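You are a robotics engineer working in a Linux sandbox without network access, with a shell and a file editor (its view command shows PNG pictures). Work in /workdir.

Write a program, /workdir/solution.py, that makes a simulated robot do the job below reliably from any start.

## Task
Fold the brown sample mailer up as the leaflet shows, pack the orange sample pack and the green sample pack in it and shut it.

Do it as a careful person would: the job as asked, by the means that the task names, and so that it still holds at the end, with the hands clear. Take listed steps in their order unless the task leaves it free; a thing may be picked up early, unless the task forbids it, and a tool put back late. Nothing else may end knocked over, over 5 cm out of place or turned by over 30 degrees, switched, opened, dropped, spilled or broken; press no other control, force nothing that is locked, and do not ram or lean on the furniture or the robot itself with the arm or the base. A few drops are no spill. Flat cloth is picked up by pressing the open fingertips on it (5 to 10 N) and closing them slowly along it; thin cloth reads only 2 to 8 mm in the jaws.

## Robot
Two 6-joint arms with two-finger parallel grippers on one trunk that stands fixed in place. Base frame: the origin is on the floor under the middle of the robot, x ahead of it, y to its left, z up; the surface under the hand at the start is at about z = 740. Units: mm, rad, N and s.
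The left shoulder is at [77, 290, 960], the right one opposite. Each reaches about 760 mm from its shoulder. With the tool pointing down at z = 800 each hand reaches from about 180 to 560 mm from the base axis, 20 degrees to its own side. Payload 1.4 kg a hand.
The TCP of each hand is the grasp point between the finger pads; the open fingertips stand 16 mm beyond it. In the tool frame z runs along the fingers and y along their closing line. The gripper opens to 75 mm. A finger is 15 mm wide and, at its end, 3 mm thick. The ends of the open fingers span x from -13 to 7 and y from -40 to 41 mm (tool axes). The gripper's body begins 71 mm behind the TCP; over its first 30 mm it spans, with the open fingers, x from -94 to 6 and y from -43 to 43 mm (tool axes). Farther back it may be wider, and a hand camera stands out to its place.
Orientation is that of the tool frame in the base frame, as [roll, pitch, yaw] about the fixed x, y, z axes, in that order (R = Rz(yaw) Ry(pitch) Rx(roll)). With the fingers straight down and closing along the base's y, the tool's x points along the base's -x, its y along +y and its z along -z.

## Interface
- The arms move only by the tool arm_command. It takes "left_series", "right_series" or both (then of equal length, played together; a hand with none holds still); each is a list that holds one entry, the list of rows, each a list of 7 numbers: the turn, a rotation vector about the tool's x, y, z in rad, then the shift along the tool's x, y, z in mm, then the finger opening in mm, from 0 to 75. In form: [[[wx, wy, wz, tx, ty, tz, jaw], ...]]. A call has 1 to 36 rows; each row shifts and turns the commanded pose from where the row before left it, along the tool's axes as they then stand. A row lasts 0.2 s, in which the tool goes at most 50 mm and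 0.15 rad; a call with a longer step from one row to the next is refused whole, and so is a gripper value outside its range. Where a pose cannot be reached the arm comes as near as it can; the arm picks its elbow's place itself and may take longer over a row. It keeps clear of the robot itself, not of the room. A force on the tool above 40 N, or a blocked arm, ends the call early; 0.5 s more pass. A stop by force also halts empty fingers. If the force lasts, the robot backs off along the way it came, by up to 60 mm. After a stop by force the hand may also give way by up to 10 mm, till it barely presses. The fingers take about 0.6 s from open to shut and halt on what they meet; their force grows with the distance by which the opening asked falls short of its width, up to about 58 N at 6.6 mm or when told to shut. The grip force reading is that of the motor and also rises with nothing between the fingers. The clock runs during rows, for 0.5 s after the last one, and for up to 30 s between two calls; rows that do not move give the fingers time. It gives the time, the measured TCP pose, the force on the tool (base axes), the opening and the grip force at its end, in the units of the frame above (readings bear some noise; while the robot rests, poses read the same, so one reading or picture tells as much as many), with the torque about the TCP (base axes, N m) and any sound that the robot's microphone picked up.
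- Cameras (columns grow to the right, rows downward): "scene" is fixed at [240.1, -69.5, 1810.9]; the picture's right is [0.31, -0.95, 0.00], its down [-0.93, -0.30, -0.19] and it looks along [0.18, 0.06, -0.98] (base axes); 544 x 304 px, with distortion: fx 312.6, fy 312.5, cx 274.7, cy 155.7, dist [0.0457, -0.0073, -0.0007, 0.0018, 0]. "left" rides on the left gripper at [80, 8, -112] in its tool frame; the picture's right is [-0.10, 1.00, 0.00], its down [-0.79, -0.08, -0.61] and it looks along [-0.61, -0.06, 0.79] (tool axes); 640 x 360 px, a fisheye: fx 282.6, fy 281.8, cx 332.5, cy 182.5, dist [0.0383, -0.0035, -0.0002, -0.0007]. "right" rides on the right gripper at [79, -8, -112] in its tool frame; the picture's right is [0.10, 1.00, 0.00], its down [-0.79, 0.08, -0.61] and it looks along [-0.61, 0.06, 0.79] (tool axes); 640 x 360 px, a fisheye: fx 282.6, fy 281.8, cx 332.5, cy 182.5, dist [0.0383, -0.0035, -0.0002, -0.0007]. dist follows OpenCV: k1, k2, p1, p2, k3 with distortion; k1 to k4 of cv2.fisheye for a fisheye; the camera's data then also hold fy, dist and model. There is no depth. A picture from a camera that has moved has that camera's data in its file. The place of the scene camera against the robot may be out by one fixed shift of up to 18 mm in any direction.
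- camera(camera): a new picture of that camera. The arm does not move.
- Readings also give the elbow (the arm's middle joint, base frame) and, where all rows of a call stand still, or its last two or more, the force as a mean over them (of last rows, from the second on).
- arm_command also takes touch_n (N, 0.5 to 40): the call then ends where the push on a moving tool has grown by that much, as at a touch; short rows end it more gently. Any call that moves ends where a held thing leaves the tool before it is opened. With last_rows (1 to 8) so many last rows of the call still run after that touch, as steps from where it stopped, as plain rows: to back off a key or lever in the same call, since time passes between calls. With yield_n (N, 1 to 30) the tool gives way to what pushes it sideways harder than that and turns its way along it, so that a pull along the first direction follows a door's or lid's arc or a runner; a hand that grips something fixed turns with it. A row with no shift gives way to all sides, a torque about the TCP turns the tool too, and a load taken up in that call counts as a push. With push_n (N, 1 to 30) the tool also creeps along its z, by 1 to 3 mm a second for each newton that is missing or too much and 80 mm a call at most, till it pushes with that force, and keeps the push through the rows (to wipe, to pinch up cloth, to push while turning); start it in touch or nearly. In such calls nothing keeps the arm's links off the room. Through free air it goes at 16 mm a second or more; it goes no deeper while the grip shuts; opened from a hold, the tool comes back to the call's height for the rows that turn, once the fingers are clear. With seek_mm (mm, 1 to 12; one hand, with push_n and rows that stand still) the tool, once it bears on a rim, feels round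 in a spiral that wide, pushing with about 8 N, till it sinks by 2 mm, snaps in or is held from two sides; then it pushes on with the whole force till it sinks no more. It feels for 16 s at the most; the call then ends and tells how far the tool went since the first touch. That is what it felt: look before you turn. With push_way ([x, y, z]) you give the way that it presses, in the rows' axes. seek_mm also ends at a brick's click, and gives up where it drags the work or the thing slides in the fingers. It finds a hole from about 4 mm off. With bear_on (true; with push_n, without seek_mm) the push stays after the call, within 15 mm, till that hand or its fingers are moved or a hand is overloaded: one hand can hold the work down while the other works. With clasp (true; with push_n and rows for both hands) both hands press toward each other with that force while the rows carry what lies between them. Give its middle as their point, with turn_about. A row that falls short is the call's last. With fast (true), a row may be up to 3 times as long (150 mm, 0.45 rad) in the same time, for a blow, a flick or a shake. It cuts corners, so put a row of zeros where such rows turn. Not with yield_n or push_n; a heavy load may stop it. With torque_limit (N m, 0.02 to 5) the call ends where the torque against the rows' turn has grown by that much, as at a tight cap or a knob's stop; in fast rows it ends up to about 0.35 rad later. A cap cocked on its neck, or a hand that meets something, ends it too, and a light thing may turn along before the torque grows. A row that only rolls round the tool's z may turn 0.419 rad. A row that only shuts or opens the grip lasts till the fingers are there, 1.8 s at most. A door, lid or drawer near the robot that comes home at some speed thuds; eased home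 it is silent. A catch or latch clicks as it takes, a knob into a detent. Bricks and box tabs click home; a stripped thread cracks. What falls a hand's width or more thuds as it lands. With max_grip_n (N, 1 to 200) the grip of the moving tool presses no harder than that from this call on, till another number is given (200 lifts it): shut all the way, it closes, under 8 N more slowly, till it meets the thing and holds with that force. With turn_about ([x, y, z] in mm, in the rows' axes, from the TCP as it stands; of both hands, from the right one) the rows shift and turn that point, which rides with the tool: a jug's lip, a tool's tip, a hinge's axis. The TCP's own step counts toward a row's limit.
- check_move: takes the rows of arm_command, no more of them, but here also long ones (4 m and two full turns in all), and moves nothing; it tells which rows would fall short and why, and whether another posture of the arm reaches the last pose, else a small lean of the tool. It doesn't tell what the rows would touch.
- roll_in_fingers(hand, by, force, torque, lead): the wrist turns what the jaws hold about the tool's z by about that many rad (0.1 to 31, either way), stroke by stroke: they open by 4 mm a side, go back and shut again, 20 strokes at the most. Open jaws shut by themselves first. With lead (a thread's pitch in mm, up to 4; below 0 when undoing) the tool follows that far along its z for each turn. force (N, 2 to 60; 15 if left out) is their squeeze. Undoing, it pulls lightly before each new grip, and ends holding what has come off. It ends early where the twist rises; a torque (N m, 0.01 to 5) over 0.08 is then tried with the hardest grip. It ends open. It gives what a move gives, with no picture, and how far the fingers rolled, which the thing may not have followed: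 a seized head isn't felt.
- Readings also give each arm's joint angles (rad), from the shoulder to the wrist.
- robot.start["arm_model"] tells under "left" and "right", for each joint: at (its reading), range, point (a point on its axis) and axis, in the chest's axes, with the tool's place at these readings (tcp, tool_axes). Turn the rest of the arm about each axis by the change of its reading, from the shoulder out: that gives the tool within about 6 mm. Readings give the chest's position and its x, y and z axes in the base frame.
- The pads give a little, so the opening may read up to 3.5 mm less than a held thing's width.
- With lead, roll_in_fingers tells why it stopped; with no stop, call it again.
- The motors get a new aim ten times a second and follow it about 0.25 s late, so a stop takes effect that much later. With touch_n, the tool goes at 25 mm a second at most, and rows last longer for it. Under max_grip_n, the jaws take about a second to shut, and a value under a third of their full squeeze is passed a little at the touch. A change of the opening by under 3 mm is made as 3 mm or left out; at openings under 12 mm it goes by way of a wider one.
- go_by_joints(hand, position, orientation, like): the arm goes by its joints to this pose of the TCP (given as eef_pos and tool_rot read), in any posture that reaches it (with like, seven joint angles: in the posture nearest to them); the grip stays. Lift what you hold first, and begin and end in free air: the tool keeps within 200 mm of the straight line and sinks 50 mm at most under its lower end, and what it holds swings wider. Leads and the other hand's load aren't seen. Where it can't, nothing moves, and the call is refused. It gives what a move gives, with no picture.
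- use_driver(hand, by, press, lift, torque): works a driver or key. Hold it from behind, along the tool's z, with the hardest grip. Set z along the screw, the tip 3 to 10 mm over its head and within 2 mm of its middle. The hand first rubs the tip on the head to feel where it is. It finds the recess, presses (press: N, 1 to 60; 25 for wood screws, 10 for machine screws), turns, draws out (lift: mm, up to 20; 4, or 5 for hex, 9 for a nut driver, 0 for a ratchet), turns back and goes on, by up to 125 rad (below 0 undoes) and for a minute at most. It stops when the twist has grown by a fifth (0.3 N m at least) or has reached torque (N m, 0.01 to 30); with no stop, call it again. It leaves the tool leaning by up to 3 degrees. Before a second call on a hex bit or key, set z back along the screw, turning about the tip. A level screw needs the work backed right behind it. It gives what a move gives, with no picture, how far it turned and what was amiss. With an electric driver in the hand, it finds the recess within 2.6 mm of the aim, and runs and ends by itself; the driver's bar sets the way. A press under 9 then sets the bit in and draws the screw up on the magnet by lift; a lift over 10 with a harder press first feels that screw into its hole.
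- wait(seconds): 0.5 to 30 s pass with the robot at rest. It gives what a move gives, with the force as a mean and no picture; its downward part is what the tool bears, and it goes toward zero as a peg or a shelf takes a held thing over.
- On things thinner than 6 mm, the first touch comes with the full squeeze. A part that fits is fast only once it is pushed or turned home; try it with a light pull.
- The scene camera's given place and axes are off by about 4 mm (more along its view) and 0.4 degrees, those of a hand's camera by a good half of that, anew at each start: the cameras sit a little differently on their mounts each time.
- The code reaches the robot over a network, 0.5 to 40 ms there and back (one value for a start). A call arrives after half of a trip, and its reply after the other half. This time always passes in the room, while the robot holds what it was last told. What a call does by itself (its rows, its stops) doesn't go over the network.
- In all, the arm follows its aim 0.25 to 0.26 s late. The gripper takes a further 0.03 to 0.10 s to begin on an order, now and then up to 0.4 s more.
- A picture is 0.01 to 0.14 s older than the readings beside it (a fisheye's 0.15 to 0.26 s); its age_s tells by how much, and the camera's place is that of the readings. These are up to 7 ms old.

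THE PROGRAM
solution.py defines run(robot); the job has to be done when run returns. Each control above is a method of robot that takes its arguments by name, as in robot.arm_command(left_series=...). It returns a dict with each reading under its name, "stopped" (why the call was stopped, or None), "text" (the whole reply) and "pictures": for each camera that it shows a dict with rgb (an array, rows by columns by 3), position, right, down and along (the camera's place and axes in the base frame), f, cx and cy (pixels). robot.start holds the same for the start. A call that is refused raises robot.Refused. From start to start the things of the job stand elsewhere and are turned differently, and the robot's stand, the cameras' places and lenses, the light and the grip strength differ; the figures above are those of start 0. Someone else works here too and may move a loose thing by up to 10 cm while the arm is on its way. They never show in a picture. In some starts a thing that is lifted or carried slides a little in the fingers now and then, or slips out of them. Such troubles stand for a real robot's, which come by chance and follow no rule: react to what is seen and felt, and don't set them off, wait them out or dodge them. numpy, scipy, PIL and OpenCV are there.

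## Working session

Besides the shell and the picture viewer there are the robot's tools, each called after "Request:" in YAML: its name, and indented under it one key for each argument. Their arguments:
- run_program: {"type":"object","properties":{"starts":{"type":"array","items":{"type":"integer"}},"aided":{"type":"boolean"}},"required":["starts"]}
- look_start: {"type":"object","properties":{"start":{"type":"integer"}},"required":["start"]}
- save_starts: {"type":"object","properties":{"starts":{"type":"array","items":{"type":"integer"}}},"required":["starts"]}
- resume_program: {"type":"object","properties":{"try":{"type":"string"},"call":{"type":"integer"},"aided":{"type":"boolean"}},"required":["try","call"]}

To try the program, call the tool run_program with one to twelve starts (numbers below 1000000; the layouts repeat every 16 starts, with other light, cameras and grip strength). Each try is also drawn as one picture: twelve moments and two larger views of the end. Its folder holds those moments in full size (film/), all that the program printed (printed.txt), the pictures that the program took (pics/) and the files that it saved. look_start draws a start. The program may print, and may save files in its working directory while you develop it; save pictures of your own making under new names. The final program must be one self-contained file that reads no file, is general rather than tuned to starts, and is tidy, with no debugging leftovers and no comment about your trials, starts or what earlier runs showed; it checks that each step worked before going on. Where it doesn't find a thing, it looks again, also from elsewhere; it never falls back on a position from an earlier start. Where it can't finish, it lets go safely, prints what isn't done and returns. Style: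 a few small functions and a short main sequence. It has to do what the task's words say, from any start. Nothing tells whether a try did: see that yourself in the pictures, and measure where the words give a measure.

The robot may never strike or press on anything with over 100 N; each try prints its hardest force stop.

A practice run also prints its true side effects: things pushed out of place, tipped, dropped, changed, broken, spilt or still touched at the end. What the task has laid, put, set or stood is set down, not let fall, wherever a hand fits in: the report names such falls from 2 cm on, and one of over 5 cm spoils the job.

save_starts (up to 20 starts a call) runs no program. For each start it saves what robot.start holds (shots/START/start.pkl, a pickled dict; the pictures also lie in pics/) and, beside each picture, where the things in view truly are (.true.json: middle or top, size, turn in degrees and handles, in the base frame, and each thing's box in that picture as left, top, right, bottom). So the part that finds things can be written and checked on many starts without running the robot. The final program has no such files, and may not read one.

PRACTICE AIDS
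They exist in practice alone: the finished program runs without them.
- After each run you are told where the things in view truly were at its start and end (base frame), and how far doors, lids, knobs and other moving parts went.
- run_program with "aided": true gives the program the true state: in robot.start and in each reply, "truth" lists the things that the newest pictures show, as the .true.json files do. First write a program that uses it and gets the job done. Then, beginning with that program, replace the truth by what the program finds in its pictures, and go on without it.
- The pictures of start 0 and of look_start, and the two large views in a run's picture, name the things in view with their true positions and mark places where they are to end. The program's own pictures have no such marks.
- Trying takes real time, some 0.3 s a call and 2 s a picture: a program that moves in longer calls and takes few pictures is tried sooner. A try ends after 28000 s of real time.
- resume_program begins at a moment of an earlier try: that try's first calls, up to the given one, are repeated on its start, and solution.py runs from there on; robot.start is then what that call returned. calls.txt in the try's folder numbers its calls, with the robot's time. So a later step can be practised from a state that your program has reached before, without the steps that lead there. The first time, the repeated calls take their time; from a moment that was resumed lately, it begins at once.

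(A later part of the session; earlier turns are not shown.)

```bash
cd /workdir && ls && wc -l src/*.py dev/*.py && cat src/a_geom.py src/b_mailer.py
```

```text
dev
pics
runs
shots
solution.py
src
start0
v
  145 src/a_geom.py
   33 src/b_mailer.py
  103 src/b_vision.py
  229 src/c_motion.py
   26 dev/base0.py
   51 dev/bot.py
   11 dev/build.py
   18 dev/c1.py
   18 dev/c2.py
   25 dev/c3.py
   35 dev/c4.py
   11 dev/c5.py
   25 dev/cam.py
   10 dev/crop.py
   53 dev/dry.py
  106 dev/exp.py
  381 dev/exp_old.py
   30 dev/fit0.py
   60 dev/harness.py
   20 dev/k1.py
   13 dev/k2.py
   42 dev/kin.py
    2 dev/load.py
   27 dev/model.py
   12 dev/mont.py
    5 dev/q.py
   24 dev/t1.py
   17 dev/t10.py
   12 dev/t11.py
   24 dev/t2.py
   40 dev/t3.py
   10 dev/t4.py
   31 dev/t5.py
   17 dev/t6.py
   10 dev/t7.py
   15 dev/t8.py
   32 dev/t9.py
    5 dev/tidy.py
 1728 total
import re

import cv2
import numpy as np
from scipy.ndimage import map_coordinates
from scipy.optimize import least_squares
from scipy.spatial.transform import Rotation

# ---------------------------------------------------------------- geometry

SIDE = {"left": 1, "right": -1}
TABLE = 740.0
CARD = 3.0
DOWN = np.diag([-1.0, 1.0, -1.0])
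TIP = np.array([0.0, 0.0, 16.0])
norm = np.linalg.norm


def turn(vector):
    return Rotation.from_rotvec(vector).as_matrix()


def turn_vector(R):
    return Rotation.from_matrix(R).as_rotvec()


def rx(deg):
    c, s = np.cos(np.radians(deg)), np.sin(np.radians(deg))
    return np.array([[1, 0, 0], [0, c, -s], [0, s, c]])


def ry(deg):
    c, s = np.cos(np.radians(deg)), np.sin(np.radians(deg))
    return np.array([[c, 0, s], [0, 1, 0], [-s, 0, c]])


def rz(deg):
    c, s = np.cos(np.radians(deg)), np.sin(np.radians(deg))
    return np.array([[c, -s, 0], [s, c, 0], [0, 0, 1]])


def compose(a, b):
    """Poses are pairs (position, rotation matrix); b is given in a's frame."""
    return a[0] + a[1] @ b[0], a[1] @ b[1]


def inverse(a):
    return -a[1].T @ a[0], a[1].T


# ---------------------------------------------------------------- arm model (joint angles in degrees)

JOINT_MIN = np.array([-148.0, -88, 2, -88, 2, -118])
JOINT_MAX = np.array([173.0, 118, 175, 88, 178, 118])
FLANGE = np.array([[0, 0, 1.0], [0, 1, 0], [-1, 0, 0]])


def chain(side, q):
    """The TCP pose, and a point on and the direction of each joint's axis."""
    r1 = rz(-side * q[0])
    r2 = r1 @ ry(q[1])
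    r3 = r2 @ ry(q[2] - 90)
    r4 = r3 @ ry(q[3])
    r5 = r4 @ rz(side * (q[4] - 90))
    r6 = r5 @ rx(-side * q[5])
    points = np.cumsum([[60, 300 * side, 960], r1 @ [20, 0, 0], r2 @ [0, 0, 264], r3 @ [245, 0, 60],
                        r4 @ [74, 0, 0], [0, 0, 0]], axis=0)
    axes = np.array([[0, 0, -side], r1[:, 1], r1[:, 1], r1[:, 1], side * r4[:, 2], -side * r5[:, 0]])
    return (points[5] + r6 @ [166.3, 0, -44], r6 @ FLANGE), points, axes


def joints_for(side, pose):
    """Joint angles for a TCP pose, and the room left to the nearest limit (below 0: out of reach)."""
    p, R = pose
    wrist = p - R @ [44, 0, 166.3] - [60, 300 * side, 960]
    heading = np.degrees(np.arctan2(wrist[1], wrist[0]))
    M = rz(-heading) @ R @ FLANGE.T
    yaw, pitch = np.degrees([np.arcsin(np.clip(M[1, 0], -1, 1)), np.arctan2(-M[2, 0], M[0, 0])])
    M = rz(-yaw) @ ry(-pitch) @ M
    roll = np.degrees(np.arctan2(M[2, 1], M[1, 1]))
    r, _, z = [np.hypot(wrist[0], wrist[1]) - 20, 0, wrist[2]] - ry(pitch) @ [74, 0, 0]
    a, b = 264.0, np.hypot(245, 60)
    d = np.hypot(r, z)
    shoulder = np.degrees(np.arctan2(r, z) - np.arccos(np.clip((a * a + d * d - b * b) / (2 * a * d), -1, 1)))
    elbow = np.degrees(np.arccos(np.clip((d * d - a * a - b * b) / (2 * a * b), -1, 1)) + np.arctan2(60, 245))
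    q = np.array([-side * heading, shoulder, elbow, pitch - shoulder - elbow + 90, 90 + side * yaw, -side * roll])
    return q, min((q - JOINT_MIN).min(), (JOINT_MAX - q).min(), a + b - d)


def error_modes(side, q):
    """Columns: how each possible flaw of the arm shifts (mm) and turns (rad) the TCP."""
    (p, R), points, axes = chain(side, q)

    def twist(axis, centre):
        return np.radians(np.r_[np.cross(axis, p - centre), axis])

    masses = [1.25, 0.85, 0.46, 0.35, 0.6]
    centres = np.vstack([(points[1:4] + points[2:5]) / 2, points[4] + np.outer([20, 75], R[:, 2])])
    load = [axes[i] @ np.cross(masses[i - 1:] @ (centres[i - 1:] - points[i]), [0, 0, -0.00981]) for i in (1, 2, 3)]
    offsets = [twist(a, c) for a, c in zip(axes, points)]
    shifts = [np.r_[a, 0, 0, 0] for a in [*R.T, *np.eye(3)]]
    leans = [twist(a, p) for a in R.T[:2]] + [twist(a, [350, 100 * side, 800]) for a in np.eye(3)]
    return np.array(offsets + shifts + leans + [offsets[i + 1] * (load[i] - m) for i, m in enumerate((7, 4, 0))]).T


ERROR_MEAN = np.r_[np.zeros(15), -1.3, 0, 0.1, 0.2, 0.6]
ERROR_SPREAD = np.r_[0.7, 1, 1.2, 2, 2, 3, [2.5] * 3, [6] * 3, 1.5, 1.5, 0.8, 0.8, 0.8, 0.07, 0.2, 0.5]


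# ---------------------------------------------------------------- cameras

def given_pose(pic):
    u, _, v = np.linalg.svd(np.array([pic["right"], pic["down"], pic["along"]], float).T)
    return np.array(pic["position"], float), u @ v


def project(pic, pose, points):
    X, k = (np.asarray(points, float) - pose[0]) @ pose[1], pic["dist"]
    if pic["model"] == "fisheye":
        r = np.hypot(X[..., 0], X[..., 1]) + 1e-9
        t = np.arctan2(r, X[..., 2])
        g = t * np.polyval([*k[::-1], 1], np.minimum(t, 1.6) ** 2) / r
        x, y = X[..., 0] * g, X[..., 1] * g
    else:
        a, b = X[..., 0] / np.maximum(X[..., 2], 1), X[..., 1] / np.maximum(X[..., 2], 1)
        r2 = np.minimum(a * a + b * b, 3)
        g = np.polyval([k[4], k[1], k[0], 1], r2)
        x = a * g + 2 * k[2] * a * b + k[3] * (r2 + 2 * a * a)
        y = b * g + 2 * k[3] * a * b + k[2] * (r2 + 2 * b * b)
    return np.stack([x * pic["f"] + pic["cx"], y * pic["fy"] + pic["cy"]], -1)


def rays(pic, pose, pixels):
    K = np.array([[pic["f"], 0, pic["cx"]], [0, pic["fy"], pic["cy"]], [0, 0, 1]])
    undistort = cv2.fisheye.undistortPoints if pic["model"] == "fisheye" else cv2.undistortPoints
    flat = undistort(np.array(pixels, float).reshape(-1, 1, 2), K, np.array(pic["dist"], float)).reshape(-1, 2)
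    return np.c_[flat, np.ones(len(flat))] @ pose[1].T


def top_view(pic, pose, xs, ys, z):
    """The picture as it falls on a level plane: rows follow xs, columns ys."""
    X, Y = np.meshgrid(xs, ys, indexing="ij")
    uv = project(pic, pose, np.stack([X, Y, np.full(X.shape, z)], -1)).astype(np.float32)
    return cv2.remap(pic["rgb"], uv[..., 0], uv[..., 1], cv2.INTER_LINEAR)


# ---------------------------------------------------------------- the mailer
# Mailer frame: origin on the table under the middle of the floor panel, u toward the lid, v to the left.
# A panel: the one it hangs on, a point of their crease, the way from the crease into it, its outline when flat.

def mirrored(half):
    return half + [(u, -v) for u, v in half[::-1]]


EAR = [(65, 94.8), (122.3, 94.8), (119.7, 127.3), (106.3, 151.3), (68, 151.3), (65, 148)]
WING = [(127.5, 86.7), (127.5, 93), (129, 98), (138, 112.5), (157.5, 129.2), (178.3, 140.4), (218.2, 140.4), (237.6, 86.7)]
PANELS = {"floor": (None, (0, 0), (1, 0), mirrored([(-61.5, 98.2), (61.5, 98.2)])),
          "front": ("floor", (-61.5, 0), (-1, 0), mirrored([(-113.5, 3), (-117, 8), (-124, 10), (-124, 94.8), (-61.5, 94.8)])),
          "back": ("floor", (61.5, 0), (1, 0), mirrored([(61.5, 94.8), (124.6, 94.8)])),
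          "lid": ("back", (124.6, 0), (1, 0), mirrored([(124.6, 86.7), (244, 86.7)])),
          "tuck": ("lid", (244, 0), (1, 0), mirrored([(244, 82.8), (284, 81.8), (295, 74.6), (300.4, 62.5)]))}
for _hand, _side in SIDE.items():
    for _name, _parent, _crease, _outline in (
            ("front ear", "front", 94.8, [(-u, v) for u, v in EAR]), ("back ear", "back", 94.8, EAR), ("wing", "lid", 86.7, WING),
            ("outer", "floor", 98.2, [(-63, 98.2), (-63, 161), (63, 161), (63, 98.2)]),
            ("rim", _hand + " outer", 161, [(-59.1, 161), (-58.8, 168), (58.8, 168), (59.1, 161)]),
            ("inner", _hand + " rim", 168, [(-58.8, 168), (-56, 227.8), (56, 227.8), (58.8, 168)])):
        PANELS[_hand + " " + _name] = _parent, (0, _crease * _side), (0, _side), [(u, v * _side) for u, v in _outline]


def fold(angles):
    """Each panel's pose (from its flat place to its folded one) at these crease angles; those left out are 0."""
    poses = {None: (np.zeros(3), np.eye(3))}
    for name, (parent, crease, way, _) in PANELS.items():
        R, pivot = turn(np.radians(angles.get(name, 0)) * np.array([way[1], -way[0], 0])), np.array([*crease, CARD / 2])
        poses[name] = compose(poses[parent], (pivot - R @ pivot, R))
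    return poses
```

```bash
cd /workdir && cat src/c_motion.py
```

```text
# ---------------------------------------------------------------- moving the hands

FRICTION = np.array([0.05, 0.27, 0.25, 0.52, 0.53, 0.5])
STIFFNESS = np.radians([240e3, 240e3, 240e3, 15e3, 15e3, 9e3])
FREE = np.zeros(6)


class Failed(Exception):
    pass


class Arm:
    """What one arm was last told, and how its true pose differs from the one that it reads."""

    def __init__(self, hand, state):
        self.hand, self.side = hand, SIDE[hand]
        self.flaws, self.mount = ERROR_MEAN.copy(), MOUNT[hand]
        self.jaw = float(np.clip(state[hand + "_finger_gap"], 0, 75))
        self.restart(state)

    def restart(self, state):
        self.told = self.read(state)
        self.q = joints_for(self.side, self.told)[0]
        self.lead, self.trim = np.zeros(6), np.zeros(3)
        self.aim, self.load = self.true(self.told), FREE

    def read(self, state):
        return (np.array(state[self.hand + "_eef_pos"], float),
                Rotation.from_euler("xyz", state[self.hand + "_tool_rot"]).as_matrix())

    def error(self, pose):
        return error_modes(self.side, joints_for(self.side, pose)[0]) @ self.flaws

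    def true(self, read):
        e = self.error(read)
        return read[0] + e[:3], turn(e[3:]) @ read[1]

    def reading_for(self, pose):
        read = pose
        for _ in range(2):
            e = self.error(read)
            read = pose[0] - e[:3], turn(-e[3:]) @ pose[1]
        return read

    def row(self, pose, jaw, load):
        """The next row toward a true pose; each joint is led by as much as friction and the load hold it back."""
        p, R = self.reading_for(pose)
        q = joints_for(self.side, (p + self.trim, R))[0]
        self.lead = np.clip(self.lead + (q - self.q) / 0.15, -1, 1)
        _, points, axes = chain(self.side, q)
        ahead = FRICTION * self.lead + np.c_[np.cross(axes, p - points), axes] @ load / STIFFNESS
        told = chain(self.side, np.clip(q + ahead, JOINT_MIN + 0.5, JOINT_MAX - 0.5))[0]
        shift, R = compose(inverse(self.told), told)
        w = turn_vector(R)
        shift, w = shift / max(1, norm(shift) / 49), w / max(1, norm(w) / 0.148)
        self.told = compose(self.told, (shift, turn(w)))
        self.q, self.aim, self.jaw, self.load = q, pose, jaw, load
        return [float(x) for x in (*w, *shift, jaw)]


class Cell:
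    """The two arms and the mailer's place. Hand poses are those of the fingertips' middle in the mailer frame."""

    def __init__(self, robot):
        self.robot, self.state = robot, robot.start
        self.arms = {hand: Arm(hand, robot.start) for hand in SIDE}
        self.place, self.angles = np.array([350.0, 0, 0]), {}

    def frame(self, place=None):
        x, y, yaw = self.place if place is None else place
        return np.array([x, y, TABLE]), rz(yaw)

    def to_base(self, p, R):
        return compose(self.frame(), (np.asarray(p, float) - R @ TIP, R))

    def from_base(self, pose):
        p, R = compose(inverse(self.frame()), pose)
        return p + R @ TIP, R

    def aim(self, hand):
        return self.from_base(self.arms[hand].aim)

    def tip(self, hand):
        arm = self.arms[hand]
        return self.from_base(arm.true(arm.read(self.state)))

    def line(self, hand, stops, speed=100):
        """Rows' poses, openings and loads on straight lines through the stops."""
        arm, path = self.arms[hand], []
        (p0, R0), jaw0, load0 = self.aim(hand), arm.jaw, arm.load
        for p, R, jaw, load in stops:
            w, load = turn_vector(R0.T @ R), (load.reshape(2, 3) @ self.frame()[1].T).ravel()
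            n = int(max(norm(p - p0) / (0.2 * speed), norm(w) / min(0.11, 0.002 * speed), norm((load - load0)[:3]) / 8))
            for t in np.arange(1, n + 2) / (n + 1):
                path.append((self.to_base(p0 + (p - p0) * t, R0 @ turn(w * t)), jaw0 + (jaw - jaw0) * t,
                             load0 + (load - load0) * t))
            p0, R0, jaw0, load0 = p, R, jaw, load
        return path

    def swing(self, hand, pose, jaw):
        """Rows' poses that go by the joints to a TCP pose in the base frame."""
        arm = self.arms[hand]
        q0, q1 = (joints_for(arm.side, arm.reading_for(p))[0] for p in (arm.aim, pose))
        n = 1
        while True:
            poses = [chain(arm.side, q0 + (q1 - q0) * i / n)[0] for i in range(n + 1)]
            longest = max(max(norm(a[0] - b[0]) / 38, norm(turn_vector(a[1].T @ b[1])) / 0.115)
                          for a, b in zip(poses, poses[1:]))
            if longest <= 1:
                return [(arm.true(p), jaw, FREE) for p in poses[1:]]
            n = int(n * longest) + 1

    def play(self, paths, rest=0, **options):
        for hand, path in paths.items():
            for pose, _, _ in path:
                q, room = joints_for(SIDE[hand], self.arms[hand].reading_for(pose))
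                if room < 0 and not getattr(self.robot.__class__, 'dry', 0):  # DEV
                    print("LIMIT", hand, q.round(), room.round(1), self.from_base(pose)[0].round())  # DEV
                    raise Failed("the %s hand does not reach there" % hand)
        first, n = 0, max(map(len, paths.values())) + rest
        while first < n:
            series = {hand + "_series": [[self.arms[hand].row(*path[min(i, len(path) - 1)])
                                          for i in range(first, min(n, first + 36))]] for hand, path in paths.items()}
            self.state = self.robot.arm_command(**series, **options)
            stop = self.state["stopped"] or ("out of reach" if "out of reach" in self.state["text"] else "")
            for hand, arm in self.arms.items() if stop else ():
                paths.setdefault(hand, [(arm.aim, arm.jaw, arm.load)])
                arm.restart(self.state)
            if "left the tool" in stop:
                first += int(re.search(r"row (\d+)|$", stop).group(1) or 36)
                n = max(n, first + 2)
            elif stop:
                raise Failed("a move was stopped: " + stop)
            else:
                first += 36

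    def go(self, hand, *stops, speed=100, rest=0, **options):
        self.play({hand: self.line(hand, stops, speed)}, rest, **options)

    def travel(self, **stops):
        self.play({hand: self.swing(hand, self.to_base(p, R), jaw) for hand, (p, R, jaw, _) in stops.items()})

    def grip(self, hand, jaw, force=200):
        arm = self.arms[hand]
        self.play({hand: [(arm.aim, jaw, arm.load)]}, rest=2, max_grip_n=force)
        return self.state[hand + "_finger_gap"]

    def settle(self, hand, within=0.8, axes=(1, 1, 1)):
        """Trim the command till the fingertips rest where they are aimed."""
        arm = self.arms[hand]
        for _ in range(4):
            miss = (self.aim(hand)[0] - self.tip(hand)[0]) * axes
            if norm(miss) < within:
                break
            arm.trim = np.clip(arm.trim + 0.9 * self.frame()[1] @ miss, -8, 8)
            self.play({hand: [(arm.aim, arm.jaw, arm.load)]}, rest=1)

    def picture(self, camera):
        return self.robot.camera(camera=camera)["pictures"][camera]


def tool(yaw, pitch=0, roll=0):
    """Fingers down with the camera on the -u side, then leaned (pitch > 0: the tips toward the camera's side;
    roll > 0: the tips to the left as the camera sees it) and turned about the vertical."""
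    return rz(yaw) @ rx(roll) @ ry(pitch) @ DOWN


def at(point, R, gap=0, finger=0, push=(0, 0, 0), shut=False):
    """A stop that puts a fingertip (finger: 1 or -1 along the tool's y, 0 for both) over the point with its lowest
    corner at the point's height, and pushes there with the given force."""
    tip = R @ [0, finger * (gap / 2 + 1.4), 0]
    sag = 6.5 * abs(R[2, 0]) + (1.4 if finger else gap / 2 + 2.8) * abs(R[2, 1])
    return np.add(point, [0, 0, sag]) - tip, R, 0 if shut else gap, np.r_[push, np.cross(tip + R @ TIP, push)]


def park(cell, *hands):
    cell.play({h: cell.swing(h, (np.array([290.0, 420 * SIDE[h], 970]), DOWN), 75) for h in hands})


def calibrate(cell):
    """Look at the flat blank from several poses of each hand; fit the arms' flaws and the blank's place."""
    points, normals = edge_samples([OUTLINE] + SLOTS)
    centre = compose(cell.frame(), (np.array([40.0, 0, 0]), DOWN))[0]
    views = []
    for hand, arm in cell.arms.items():
        shots = []
        for yaw, pitch, roll, distance in ((-90, -10, 0, 290), (-85, 15, 0, 260), (-40, 0, -20, 280), (0, 10, 0, 250),
                                           (50, 10, -20, 260), (70, 20, 0, 250)):
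            R = tool(yaw * arm.side, pitch, roll * arm.side)
            p = centre - R @ [-0.42, 0, 0.9] * distance - R @ arm.mount[0]
            p[2] = max(p[2], TABLE + 80)
            for _ in range(40):
                if joints_for(arm.side, (p, R))[1] > 6:
                    cell.play({hand: cell.swing(hand, (p, R), 75)}, rest=2)
                    shots.append((cell.picture(hand), arm.read(cell.state)))
                    break
                p[:2] += 0.02 * ([200, 300 * arm.side] - p[:2])
        park(cell, hand)
        arm.mount = camera_mount(hand, [pic for pic, _ in shots])
        for pic, read in shots:
            guess = compose(inverse(cell.frame()), compose(arm.true(read), arm.mount))
            _, matches = fit_camera(pic, guess, points, normals)
            print(hand, len(matches[0]), end="; ")  # DEV
            if len(matches[0]) > 90:
                views.append((hand, pic, read, error_modes(arm.side, joints_for(arm.side, read)[0]), matches))
                adjust(cell, views)


def adjust(cell, views):
    n = len(ERROR_MEAN)

    def flaws(x, hand):
        return ERROR_MEAN + ERROR_SPREAD * (x[3:3 + n] if hand == "left" else x[3 + n:])

    def residuals(x):
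        out = [x[3:], x[:3] * cell.place_weight]
        for hand, pic, read, modes, (points, uv, normals) in views:
            e = modes @ flaws(x, hand)
            camera = compose((read[0] + e[:3], turn(e[3:]) @ read[1]), cell.arms[hand].mount)
            camera = compose(inverse(cell.frame(cell.place + x[:3])), camera)
            out.append(((project(pic, camera, points) - uv) * normals).sum(1) / 2.5)
        return np.concatenate(out)

    x = least_squares(residuals, np.zeros(3 + 2 * n)).x
    cell.place = cell.place + x[:3]
    for hand, arm in cell.arms.items():
        arm.flaws = flaws(x, hand)
```

```bash
cd /workdir && cat dev/exp.py && cat dev/harness.py && cat dev/build.py
```

```text
def begin(c):
    park(c,'left','right')
    pic=c.picture('scene'); place,score=find_blank(pic,given_pose(pic))
    c.place=true_place(c.robot.truth); c.place_weight=np.array([3,3,1])
    calibrate(c); print()
def sn(a): return np.sin(np.radians(a))
def cs(a): return np.cos(np.radians(a))
def sync(c):
    if c.robot.truth: c.place=true_place(c.robot.truth)
def hold(c,h,u,v,R,f=20,j=0,z=3,high=100):
    c.travel(**{h:at([u,v,high],R,j)})
    c.go(h,at([u,v,z+6],R,j),at([u,v,z+1],R,j),at([u,v,z],R,j,push=(0,0,-f))); show(c,'hold',[h])
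def up(c,h,z=100):
    p,R=c.aim(h); j=c.arms[h].jaw
    c.go(h,(p+[0,0,1],R,j,FREE),(np.r_[p[:2],z],R,j,FREE))
def pinch(c,h,crease,az,L,yaw,pitch,top=44,grip=10,f=22):
    sync(c); d=np.array([cs(az),sn(az),0]); s=int(np.sign(tool(yaw)[:,1]@d)); j=min(75,L+11); o=np.array([*crease,0.]); Z=np.array([0,0,1.])
    T=lambda r:tool(yaw,pitch-max(r,0)*0.3,s*r); R=T(-3)
    park(c,OTHER[h]); c.travel(**{h:at(o+d*(L+8)+80*Z,R,j,s)}); c.go(h,at(o+d*(L+8)+4*Z,R,j,s),max_grip_n=200); c.settle(h,1.0)
    c.go(h,at(o+d*(L+7),R,j,s),at(o+d*(L+1.5),R,j,s,-2*Z),speed=15)
    c.go(h,at(o+d*(L-j-1.5)+3*Z,R,j,-s,-f*Z),speed=25)
    g=c.grip(h,0,grip); show(c,'shut',[h])
    c.go(h,*[at(o-d*(1.5+4*max(0,1-r/30))+3*Z,T(r),L+3-r/8,-s,-f*Z,True) for r in np.linspace(0,top,7)],speed=40); show(c,'rolled',[h],[h])
    c.go(h,at(o-d*1.5+3*Z,T(top),L,-s,-8*Z,True)); c.go(h,at(o-d*1.5+4*Z,T(top),75,-s),rest=2,max_grip_n=200)
    c.go(h,at(o+d*L/2+70*Z,R,75)); show(c,'up',[h])
def back1(c):
    sync(c); h='right'; v=-15; T=lambda r:tool(90,-25,r)
    c.go(h,at([-106,v,30],T(-12),75,1),at([-106,v,12],T(-12),75,1,(0,0,-3)),at([-106,v,3],T(-12),75,1,(0,0,-12)),speed=50); show(c,'seesaw',[h])
    L=lambda r:tool(0,-24,-r); c.travel(left=at([200,190,70],L(55))); c.go('left',at([200,165,4],L(55)),at([200,122,4],L(55)),speed=80); show(c,'under',['left'],['left'])
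    c.go('left',at([200,100,25],L(70)),at([198,72,55],L(84)),speed=60); show(c,'deep',['left'],['left'])
    c.go(h,at([-30,v,3],T(0),75,-1,(0,0,-18)),at([-30,v,3],T(22),75,-1,(0,0,-24)),speed=40); show(c,'held',[h],['left'])
    h='left'
    for a0,a1 in ((25,50),(50,80)):
        c.go(h,*[back_arc(a) for a in range(a0,a1+1,5)],speed=90); show(c,a1,[h],[h])
    c.go(h,*[back_arc(a) for a in range(75,20,-10)],speed=150); show(c,'out',[h],[h])
def back_arc(a,r=145): return at([61.5+r*cs(a),72,r*sn(a)],tool(0,-24+min(a,100)/10,-84))
def back2(c):
    up(c,'right',60); hold(c,'right',-20,-157,tool(0,-20,25),22,high=60); sync(c); h='left'
    for a0,a1 in ((25,100),(100,130),(130,150)):
        c.go(h,*[back_arc(a) for a in range(a0,a1+1,5)],speed=120); show(c,a1,[h],[h])
    c.go(h,*[back_arc(a) for a in range(145,54,-10)],speed=150); show(c,'out',[h],[h]); c.go(h,at([140,180,130],tool(0,-25,-70))); c.angles.update(back=73); up(c,'right',60)
OTHER={'left':'right','right':'left'}
def inner_pinches(c):
    for h,s in SIDE.items(): pinch(c,h,(-10,168*s),90*s,59.8,0,-8,34,11,24)
def spot(name,p,**ang):
    o,R=fold({k.replace('_',' '):v for k,v in ang.items()})[name]; return o+R@p
def ears(c,h):
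    s=SIDE[h]; R=tool(-75*s,-50); c.angles.update({'left wing':15,'lid':5,'back':70}); up(c,h,110); c.travel(**{h:at([-30,170*s,110],R)}); anchor(c,OTHER[h])
    for wall,k in (('front',-1),('back',1)):
        name=h+' '+wall+' ear'
        P=lambda e,r,dz=0: at(spot(name,[k*np.interp(e,[0,70],[88,80]),s*(94.8+r),-4],**{wall:69,name:e})+[0,0,dz],ry(-np.interp(e,[-20,30],[0,18])*(k>0))@R)
        c.go(h,P(10,85,25),P(-22,75,10),P(-25,50))
        c.go(h,*[P(e,np.interp(e,[20,80,150],[47,35,48])) for e in range(-20,151,10)],speed=70)
        c.go(h,*[P(e,48) for e in range(130,49,-20)],P(40,90,20)); c.angles[name]=70
    show(c,'out',[],[h]); up(c,h)
def front0(c): pinch(c,'right',(-61.5,35),180,62.5,90,-14,45,12,25)
def front1(c):
    sync(c); h='right'; v=-25; R=tool(90,-35,-12)
    c.travel(right=at([-135,v,50],R),left=at([0,200,130],tool(-90,-35)))
    hold(c,'left',15,45,tool(-90,-35),22,high=70); sync(c)
    def arc(a,f=5):
        w=np.clip((a-60)/40,0,1); r=62-14*w
        return at([-61.5-r*cs(a)-4*sn(a),v,max(1,1.5+r*sn(a)-14*(1-w)-2*cs(a)*w)],R,push=f*np.array([1-w+w*sn(a),0,w*cs(a)]))
    c.go(h,at([-131,v,2],R)); c.go(h,*[arc(a) for a in np.arange(10,146,5)],speed=40); show(c,'over',[h])
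    c.go(h,*[(arc(a)[0]-[8,0,-8],R,0,FREE) for a in np.arange(145,55,-10)],speed=80); show(c,'out',[h],[h]); c.angles.update(front=73)
    up(c,h); up(c,'left')
def rails(c,h):
    s=SIDE[h]; R=tool(80*s,50); o=OTHER[h]; know(c); B=c.angles['back']; c.angles[h+' outer']=10
    up(c,h,170); c.travel(**{h:at([-50,100*s,190],tool(0),75)}); c.travel(**{h:at([0,40*s,150],R,75)})
    def ear(B,f=0,dv=0,dz=0,lean=12):
        p=spot(h+' back ear',[116,s*133.8,1.5],**{'back':B,h+' back ear':70}); return at(p+[4,s*(dv-22),dz],ry(lean)@R,75,-s,(0,0,-f))
    c.go(h,ear(B,0,-45,50),ear(B,0,-15,25),ear(B,0,0,8)); c.settle(h,1.0); show(c,'over',[h],[h])
    c.go(h,ear(B,0,0,1),ear(B,4),speed=30); c.go(h,*[ear(a,5) for a in np.linspace(B,84,6)],speed=30); show(c,'drag',[h],[h])
    P=lambda u,v,z,j,f: at([u,v*s,z],R,j,0,(0,0,-f))
    c.go(h,P(-3,85,62,75,8),speed=30); show(c,'land',[h],[h]); c.go(h,P(4,72,64,75,10),speed=30); show(c,'in',[h],[h]); c.angles.update(front=75,back=75)
    up(c,o,140); c.travel(**{o:flap(-s,55,180)}); c.go(o,flap(-s,25,170),*sweep(-s)); show(c,'on',[h],[h,o])
    c.go(h,P(4,68,61,55,12),P(4,66,56,40,13),P(4,66,52,30,14),speed=8); show(c,'shut',[h],[h]); c.angles.update(front=90,back=90)
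def crease_side(c,h,top=110):
    s=SIDE[h]; c.travel(**{h:flap(s,30,165)}); c.go(h,flap(s,1.5,142),flap(s,1.5,112),speed=60)
    c.go(h,*[flap(s,a,np.interp(a,[20,90],[112,70])) for a in range(5,top+1,5)],speed=80); show(c,'up',[h],[h])
    c.go(h,*[flap(s,a,np.interp(a,[50,110],[105,80])) for a in range(top-10,34,-10)]); show(c,'out',[h],[h]); c.angles.update({h+' outer':45,h+' inner':16})
    c.go(h,flap(s,35,170),flap(s,60,180),speed=150)
def know(c):
    for k in ('scene','left','right'):
        c.picture(k); A=angles(c)
        for n in PANELS:
            w=n.split(); key={'front':'F','back':'B','tuck':'T'}.get(n,n) if len(w)==1 else w[0][0].upper()+{'front':'Fe','back':'Be','wing':'w','outer':'o','rim':'t','inner':'i'}[w[1]]
            if key in A: c.angles[n]=A[key]
    sync(c)
def roll(c,h):
    s=SIDE[h]; o=OTHER[h]; sync(c)
    c.go(h,*roll_path(s,[(81,111,101,28),(69,107,107,27),(60,99,112,25),(52,89,114,23),(47,78,113,22),(46,64,112,20)]),speed=50); show(c,180,[h],[o])
    c.go(h,*roll_path(s,[(48,49,110,16),(55,35,104,12),(66,23,102,8),(78,15,102,4),(86,12,101,0)]),speed=40); show(c,270,[h],[o])
    R=tool(0,-47); P=lambda z,f=0: at([22,94*s,z],R,13,0,(0,0,-f))
    c.go(h,P(9),P(7,8),speed=20); show(c,'pressed',[h],[o]); c.go(h,P(6,14),speed=20); show(c,'pressed',[h],[o]); c.grip(h,0,20); show(c,'sq',[h],[o])
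def roll_path(s,pts,u=20):
    return [at([u,s*v,z],tool(0,-47,-r*s),(w-v)/cs(r),-s) for v,z,w,r in pts]
def anchor(c,h):
    hold(c,h,-8,35*SIDE[h],tool(0,-18,-8*SIDE[h]),20,70,high=130); sync(c)
def flap(s,a,r,u=-3,pitch=-22): return at([u,s*(101+r*cs(a)),r*sn(a)],tool(0,pitch,-s*np.interp(a,[0,30,90],[40,50,30])))
def side_prep(c,h): ears(c,h); crease_side(c,h,110)
def poke(c,h):
    s=SIDE[h]; sync(c); R=ry(-12)@tool(-85*s,-30); c.travel(**{h:at([-20,200*s,160],R,45)})
    c.go(h,at([-3,128*s,80],R,45),at([-3,124*s,38],R,45),at([-3,100*s,38],R,45)); show(c,'poke',[h],[h]); c.go(h,at([-3,118*s,45],R,45),at([-20,150*s,150],R,0)); show(c,'poked',[h],[h])
def sweep(s): return [flap(s,25,115)]+[flap(s,a,np.interp(a,[40,90],[115,108]),*np.array([-3,-22])+np.array([20,-25])*(a-40)/50) for a in (40,50,60,70,80,87)]

# ================= DEV HARNESS
import pickle, base64, traceback
np.set_printoptions(precision=1, suppress=True, linewidth=200)
REF={'left outer wall':(0,98.2),'right outer wall':(0,-98.2),'back wall':(61.5,0),'front wall':(-61.5,0)}
SHORT={'left outer wall':'Lo','left wall top':'Lt','left inner wall':'Li','right outer wall':'Ro','right wall top':'Rt','right inner wall':'Ri','front wall':'F','back wall':'B','left front ear':'LFe','right front ear':'RFe','left back ear':'LBe','right back ear':'RBe','lid':'lid','left lid wing':'Lw','right lid wing':'Rw','tuck flap':'T'}
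class Spy:
    def __init__(s, robot, n=0):
        s.r=robot; s.start=robot.start; s.n=n; s.Refused=robot.Refused; s.truth=robot.start.get('truth'); s.pics=[]; s.cell=None; s.log=[]
    def __getattr__(s, name):
        def f(**kw):
            r=getattr(s.r,name)(**kw); s.n+=1
            if r.get('truth'): s.truth=r['truth']
            for k in r:
                if not k.startswith(('left_','right_','chest','left joints','right joints')) and k not in('time','text','truth','pictures','stops so far') and not k.startswith('stopped in') and r[k]: print('  [call %d %s: %s]'%(s.n,k,str(r[k])[:62]))
            for l in r.get('text','').split('\n'):
                if re.search('sound|hear|click|thud|microph',l) and 'truth' not in l: print('  [call %d %s]'%(s.n,l[:150]))
            if name=='arm_command': s.log.append(dict(n=s.n,state={k:v for k,v in r.items() if k not in('pictures','text')},told={h:a.told for h,a in s.cell.arms.items()},hands=[k[:-7] for k in kw if 'series' in k]))
            if name=='camera':
                c=s.cell; h=kw['camera']
                s.pics.append(dict(n=s.n,cam=h,pic=r['pictures'][h],truth=r.get('truth'),cell=dump(c)))
            return r
        return f
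def dump(c):
    d={k:v for k,v in c.__dict__.items() if k not in('robot','arms','state')}
    return pickle.dumps((d,{h:a.__dict__ for h,a in c.arms.items()},{k:v for k,v in c.state.items() if k not in('pictures','text','truth')}))
def true_place(truth):
    a=[];b=[]
    for t in truth or []:
        if t['name'][20:] in REF: a.append(REF[t['name'][20:]]); b.append(t['pivot'][:2])
        if t['name']=='brown sample mailer': m=t
    if not truth: return None
    if len(a)<3: return np.array([*m['centre'][:2],m['yaw']+90])
    a=np.array(a)@[1,1j];b=np.array(b)@[1,1j]; w=np.angle(((b-b.mean())*np.conj(a-a.mean())).sum()); c=b.mean()-np.exp(1j*w)*a.mean()
    return np.array([c.real,c.imag,np.degrees(w)])
def angles(c):
    return {SHORT[t['name'][20:]]:t['now'] for t in c.robot.truth or [] if t['name'][20:] in SHORT}
def show(c, label='', hands=(), cams=()):
    for k in cams: c.picture(k)
    A=angles(c); m=[t for t in c.robot.truth or [] if t['name']=='brown sample mailer']
    s='%d %s:'%(c.robot.n,label)
    for h in hands:
        s+=' %s%s e%s f%s g%.0f/%.0f'%(h[0].upper(),c.tip(h)[0],c.tip(h)[0]-c.aim(h)[0],np.round(c.state[h+'_wrist_force']).astype(int),c.state[h+'_finger_gap'],c.state[h+'_grasp_force'])
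    if m: s+=' |box %s z%d t%d|'%((true_place(c.robot.truth)-c.place),m[0]['centre'][2]-741,m[0]['tilt'])
    print(' '.join(s.split()),' '.join('%s=%d'%(k,A[k]) for k in SHORT.values() if k in A and abs(A[k])>0.9))
def run_stages(robot, stages, saved=None):
    spy=Spy(robot); c=Cell(spy); spy.cell=c; ck={}
    if saved:
        n,blob=pickle.loads(base64.b64decode(saved)); d,arms,st=pickle.loads(blob)
        c.__dict__.update(d); spy.n=n; c.state=st
        for h in arms: c.arms[h].__dict__.update(arms[h])
    try:
        for name in stages:
            print('==',name,'call',spy.n,'t',c.state['time'])
            eval(name if '(' in name else name+'(c)')
            c.state=spy.wait(seconds=0.5)
            ck[name]=(spy.n,dump(c)); show(c,'after '+name)
    except Exception:
        print(traceback.format_exc()[-900:])
    pickle.dump(ck,open('ck.pkl','wb')); pickle.dump(spy.pics,open('pics.pkl','wb')); pickle.dump(spy.log,open('log.pkl','wb'))
# usage: build.py [-r rundir stage] stage1 stage2 ...
import sys,glob,pickle,base64,os
a=sys.argv[1:]; saved=None
if a[0]=='-r':
    ck=pickle.load(open(glob.glob(f'runs/{a[1]}*')[0]+'/ck.pkl','rb')); print('resume',os.path.basename(glob.glob(f'runs/{a[1]}*')[0]),'call',ck[a[2]][0])
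    saved=base64.b64encode(pickle.dumps(ck[a[2]])).decode(); a=a[3:]
s=''.join(open(f).read() for f in sorted(glob.glob('src/*.py'))+['dev/harness.py','dev/exp.py'])
s+=f'\ndef run(robot):\n    run_stages(robot,{a!r},{saved!r})\n'
compile(s,'solution.py','exec'); open('solution.py','w').write(s)
if saved and not os.environ.get('NODRY'):
    G={'__name__':'x'}; exec(open('dev/dry.py').read(),G); G['dry'](a,saved=saved)
```

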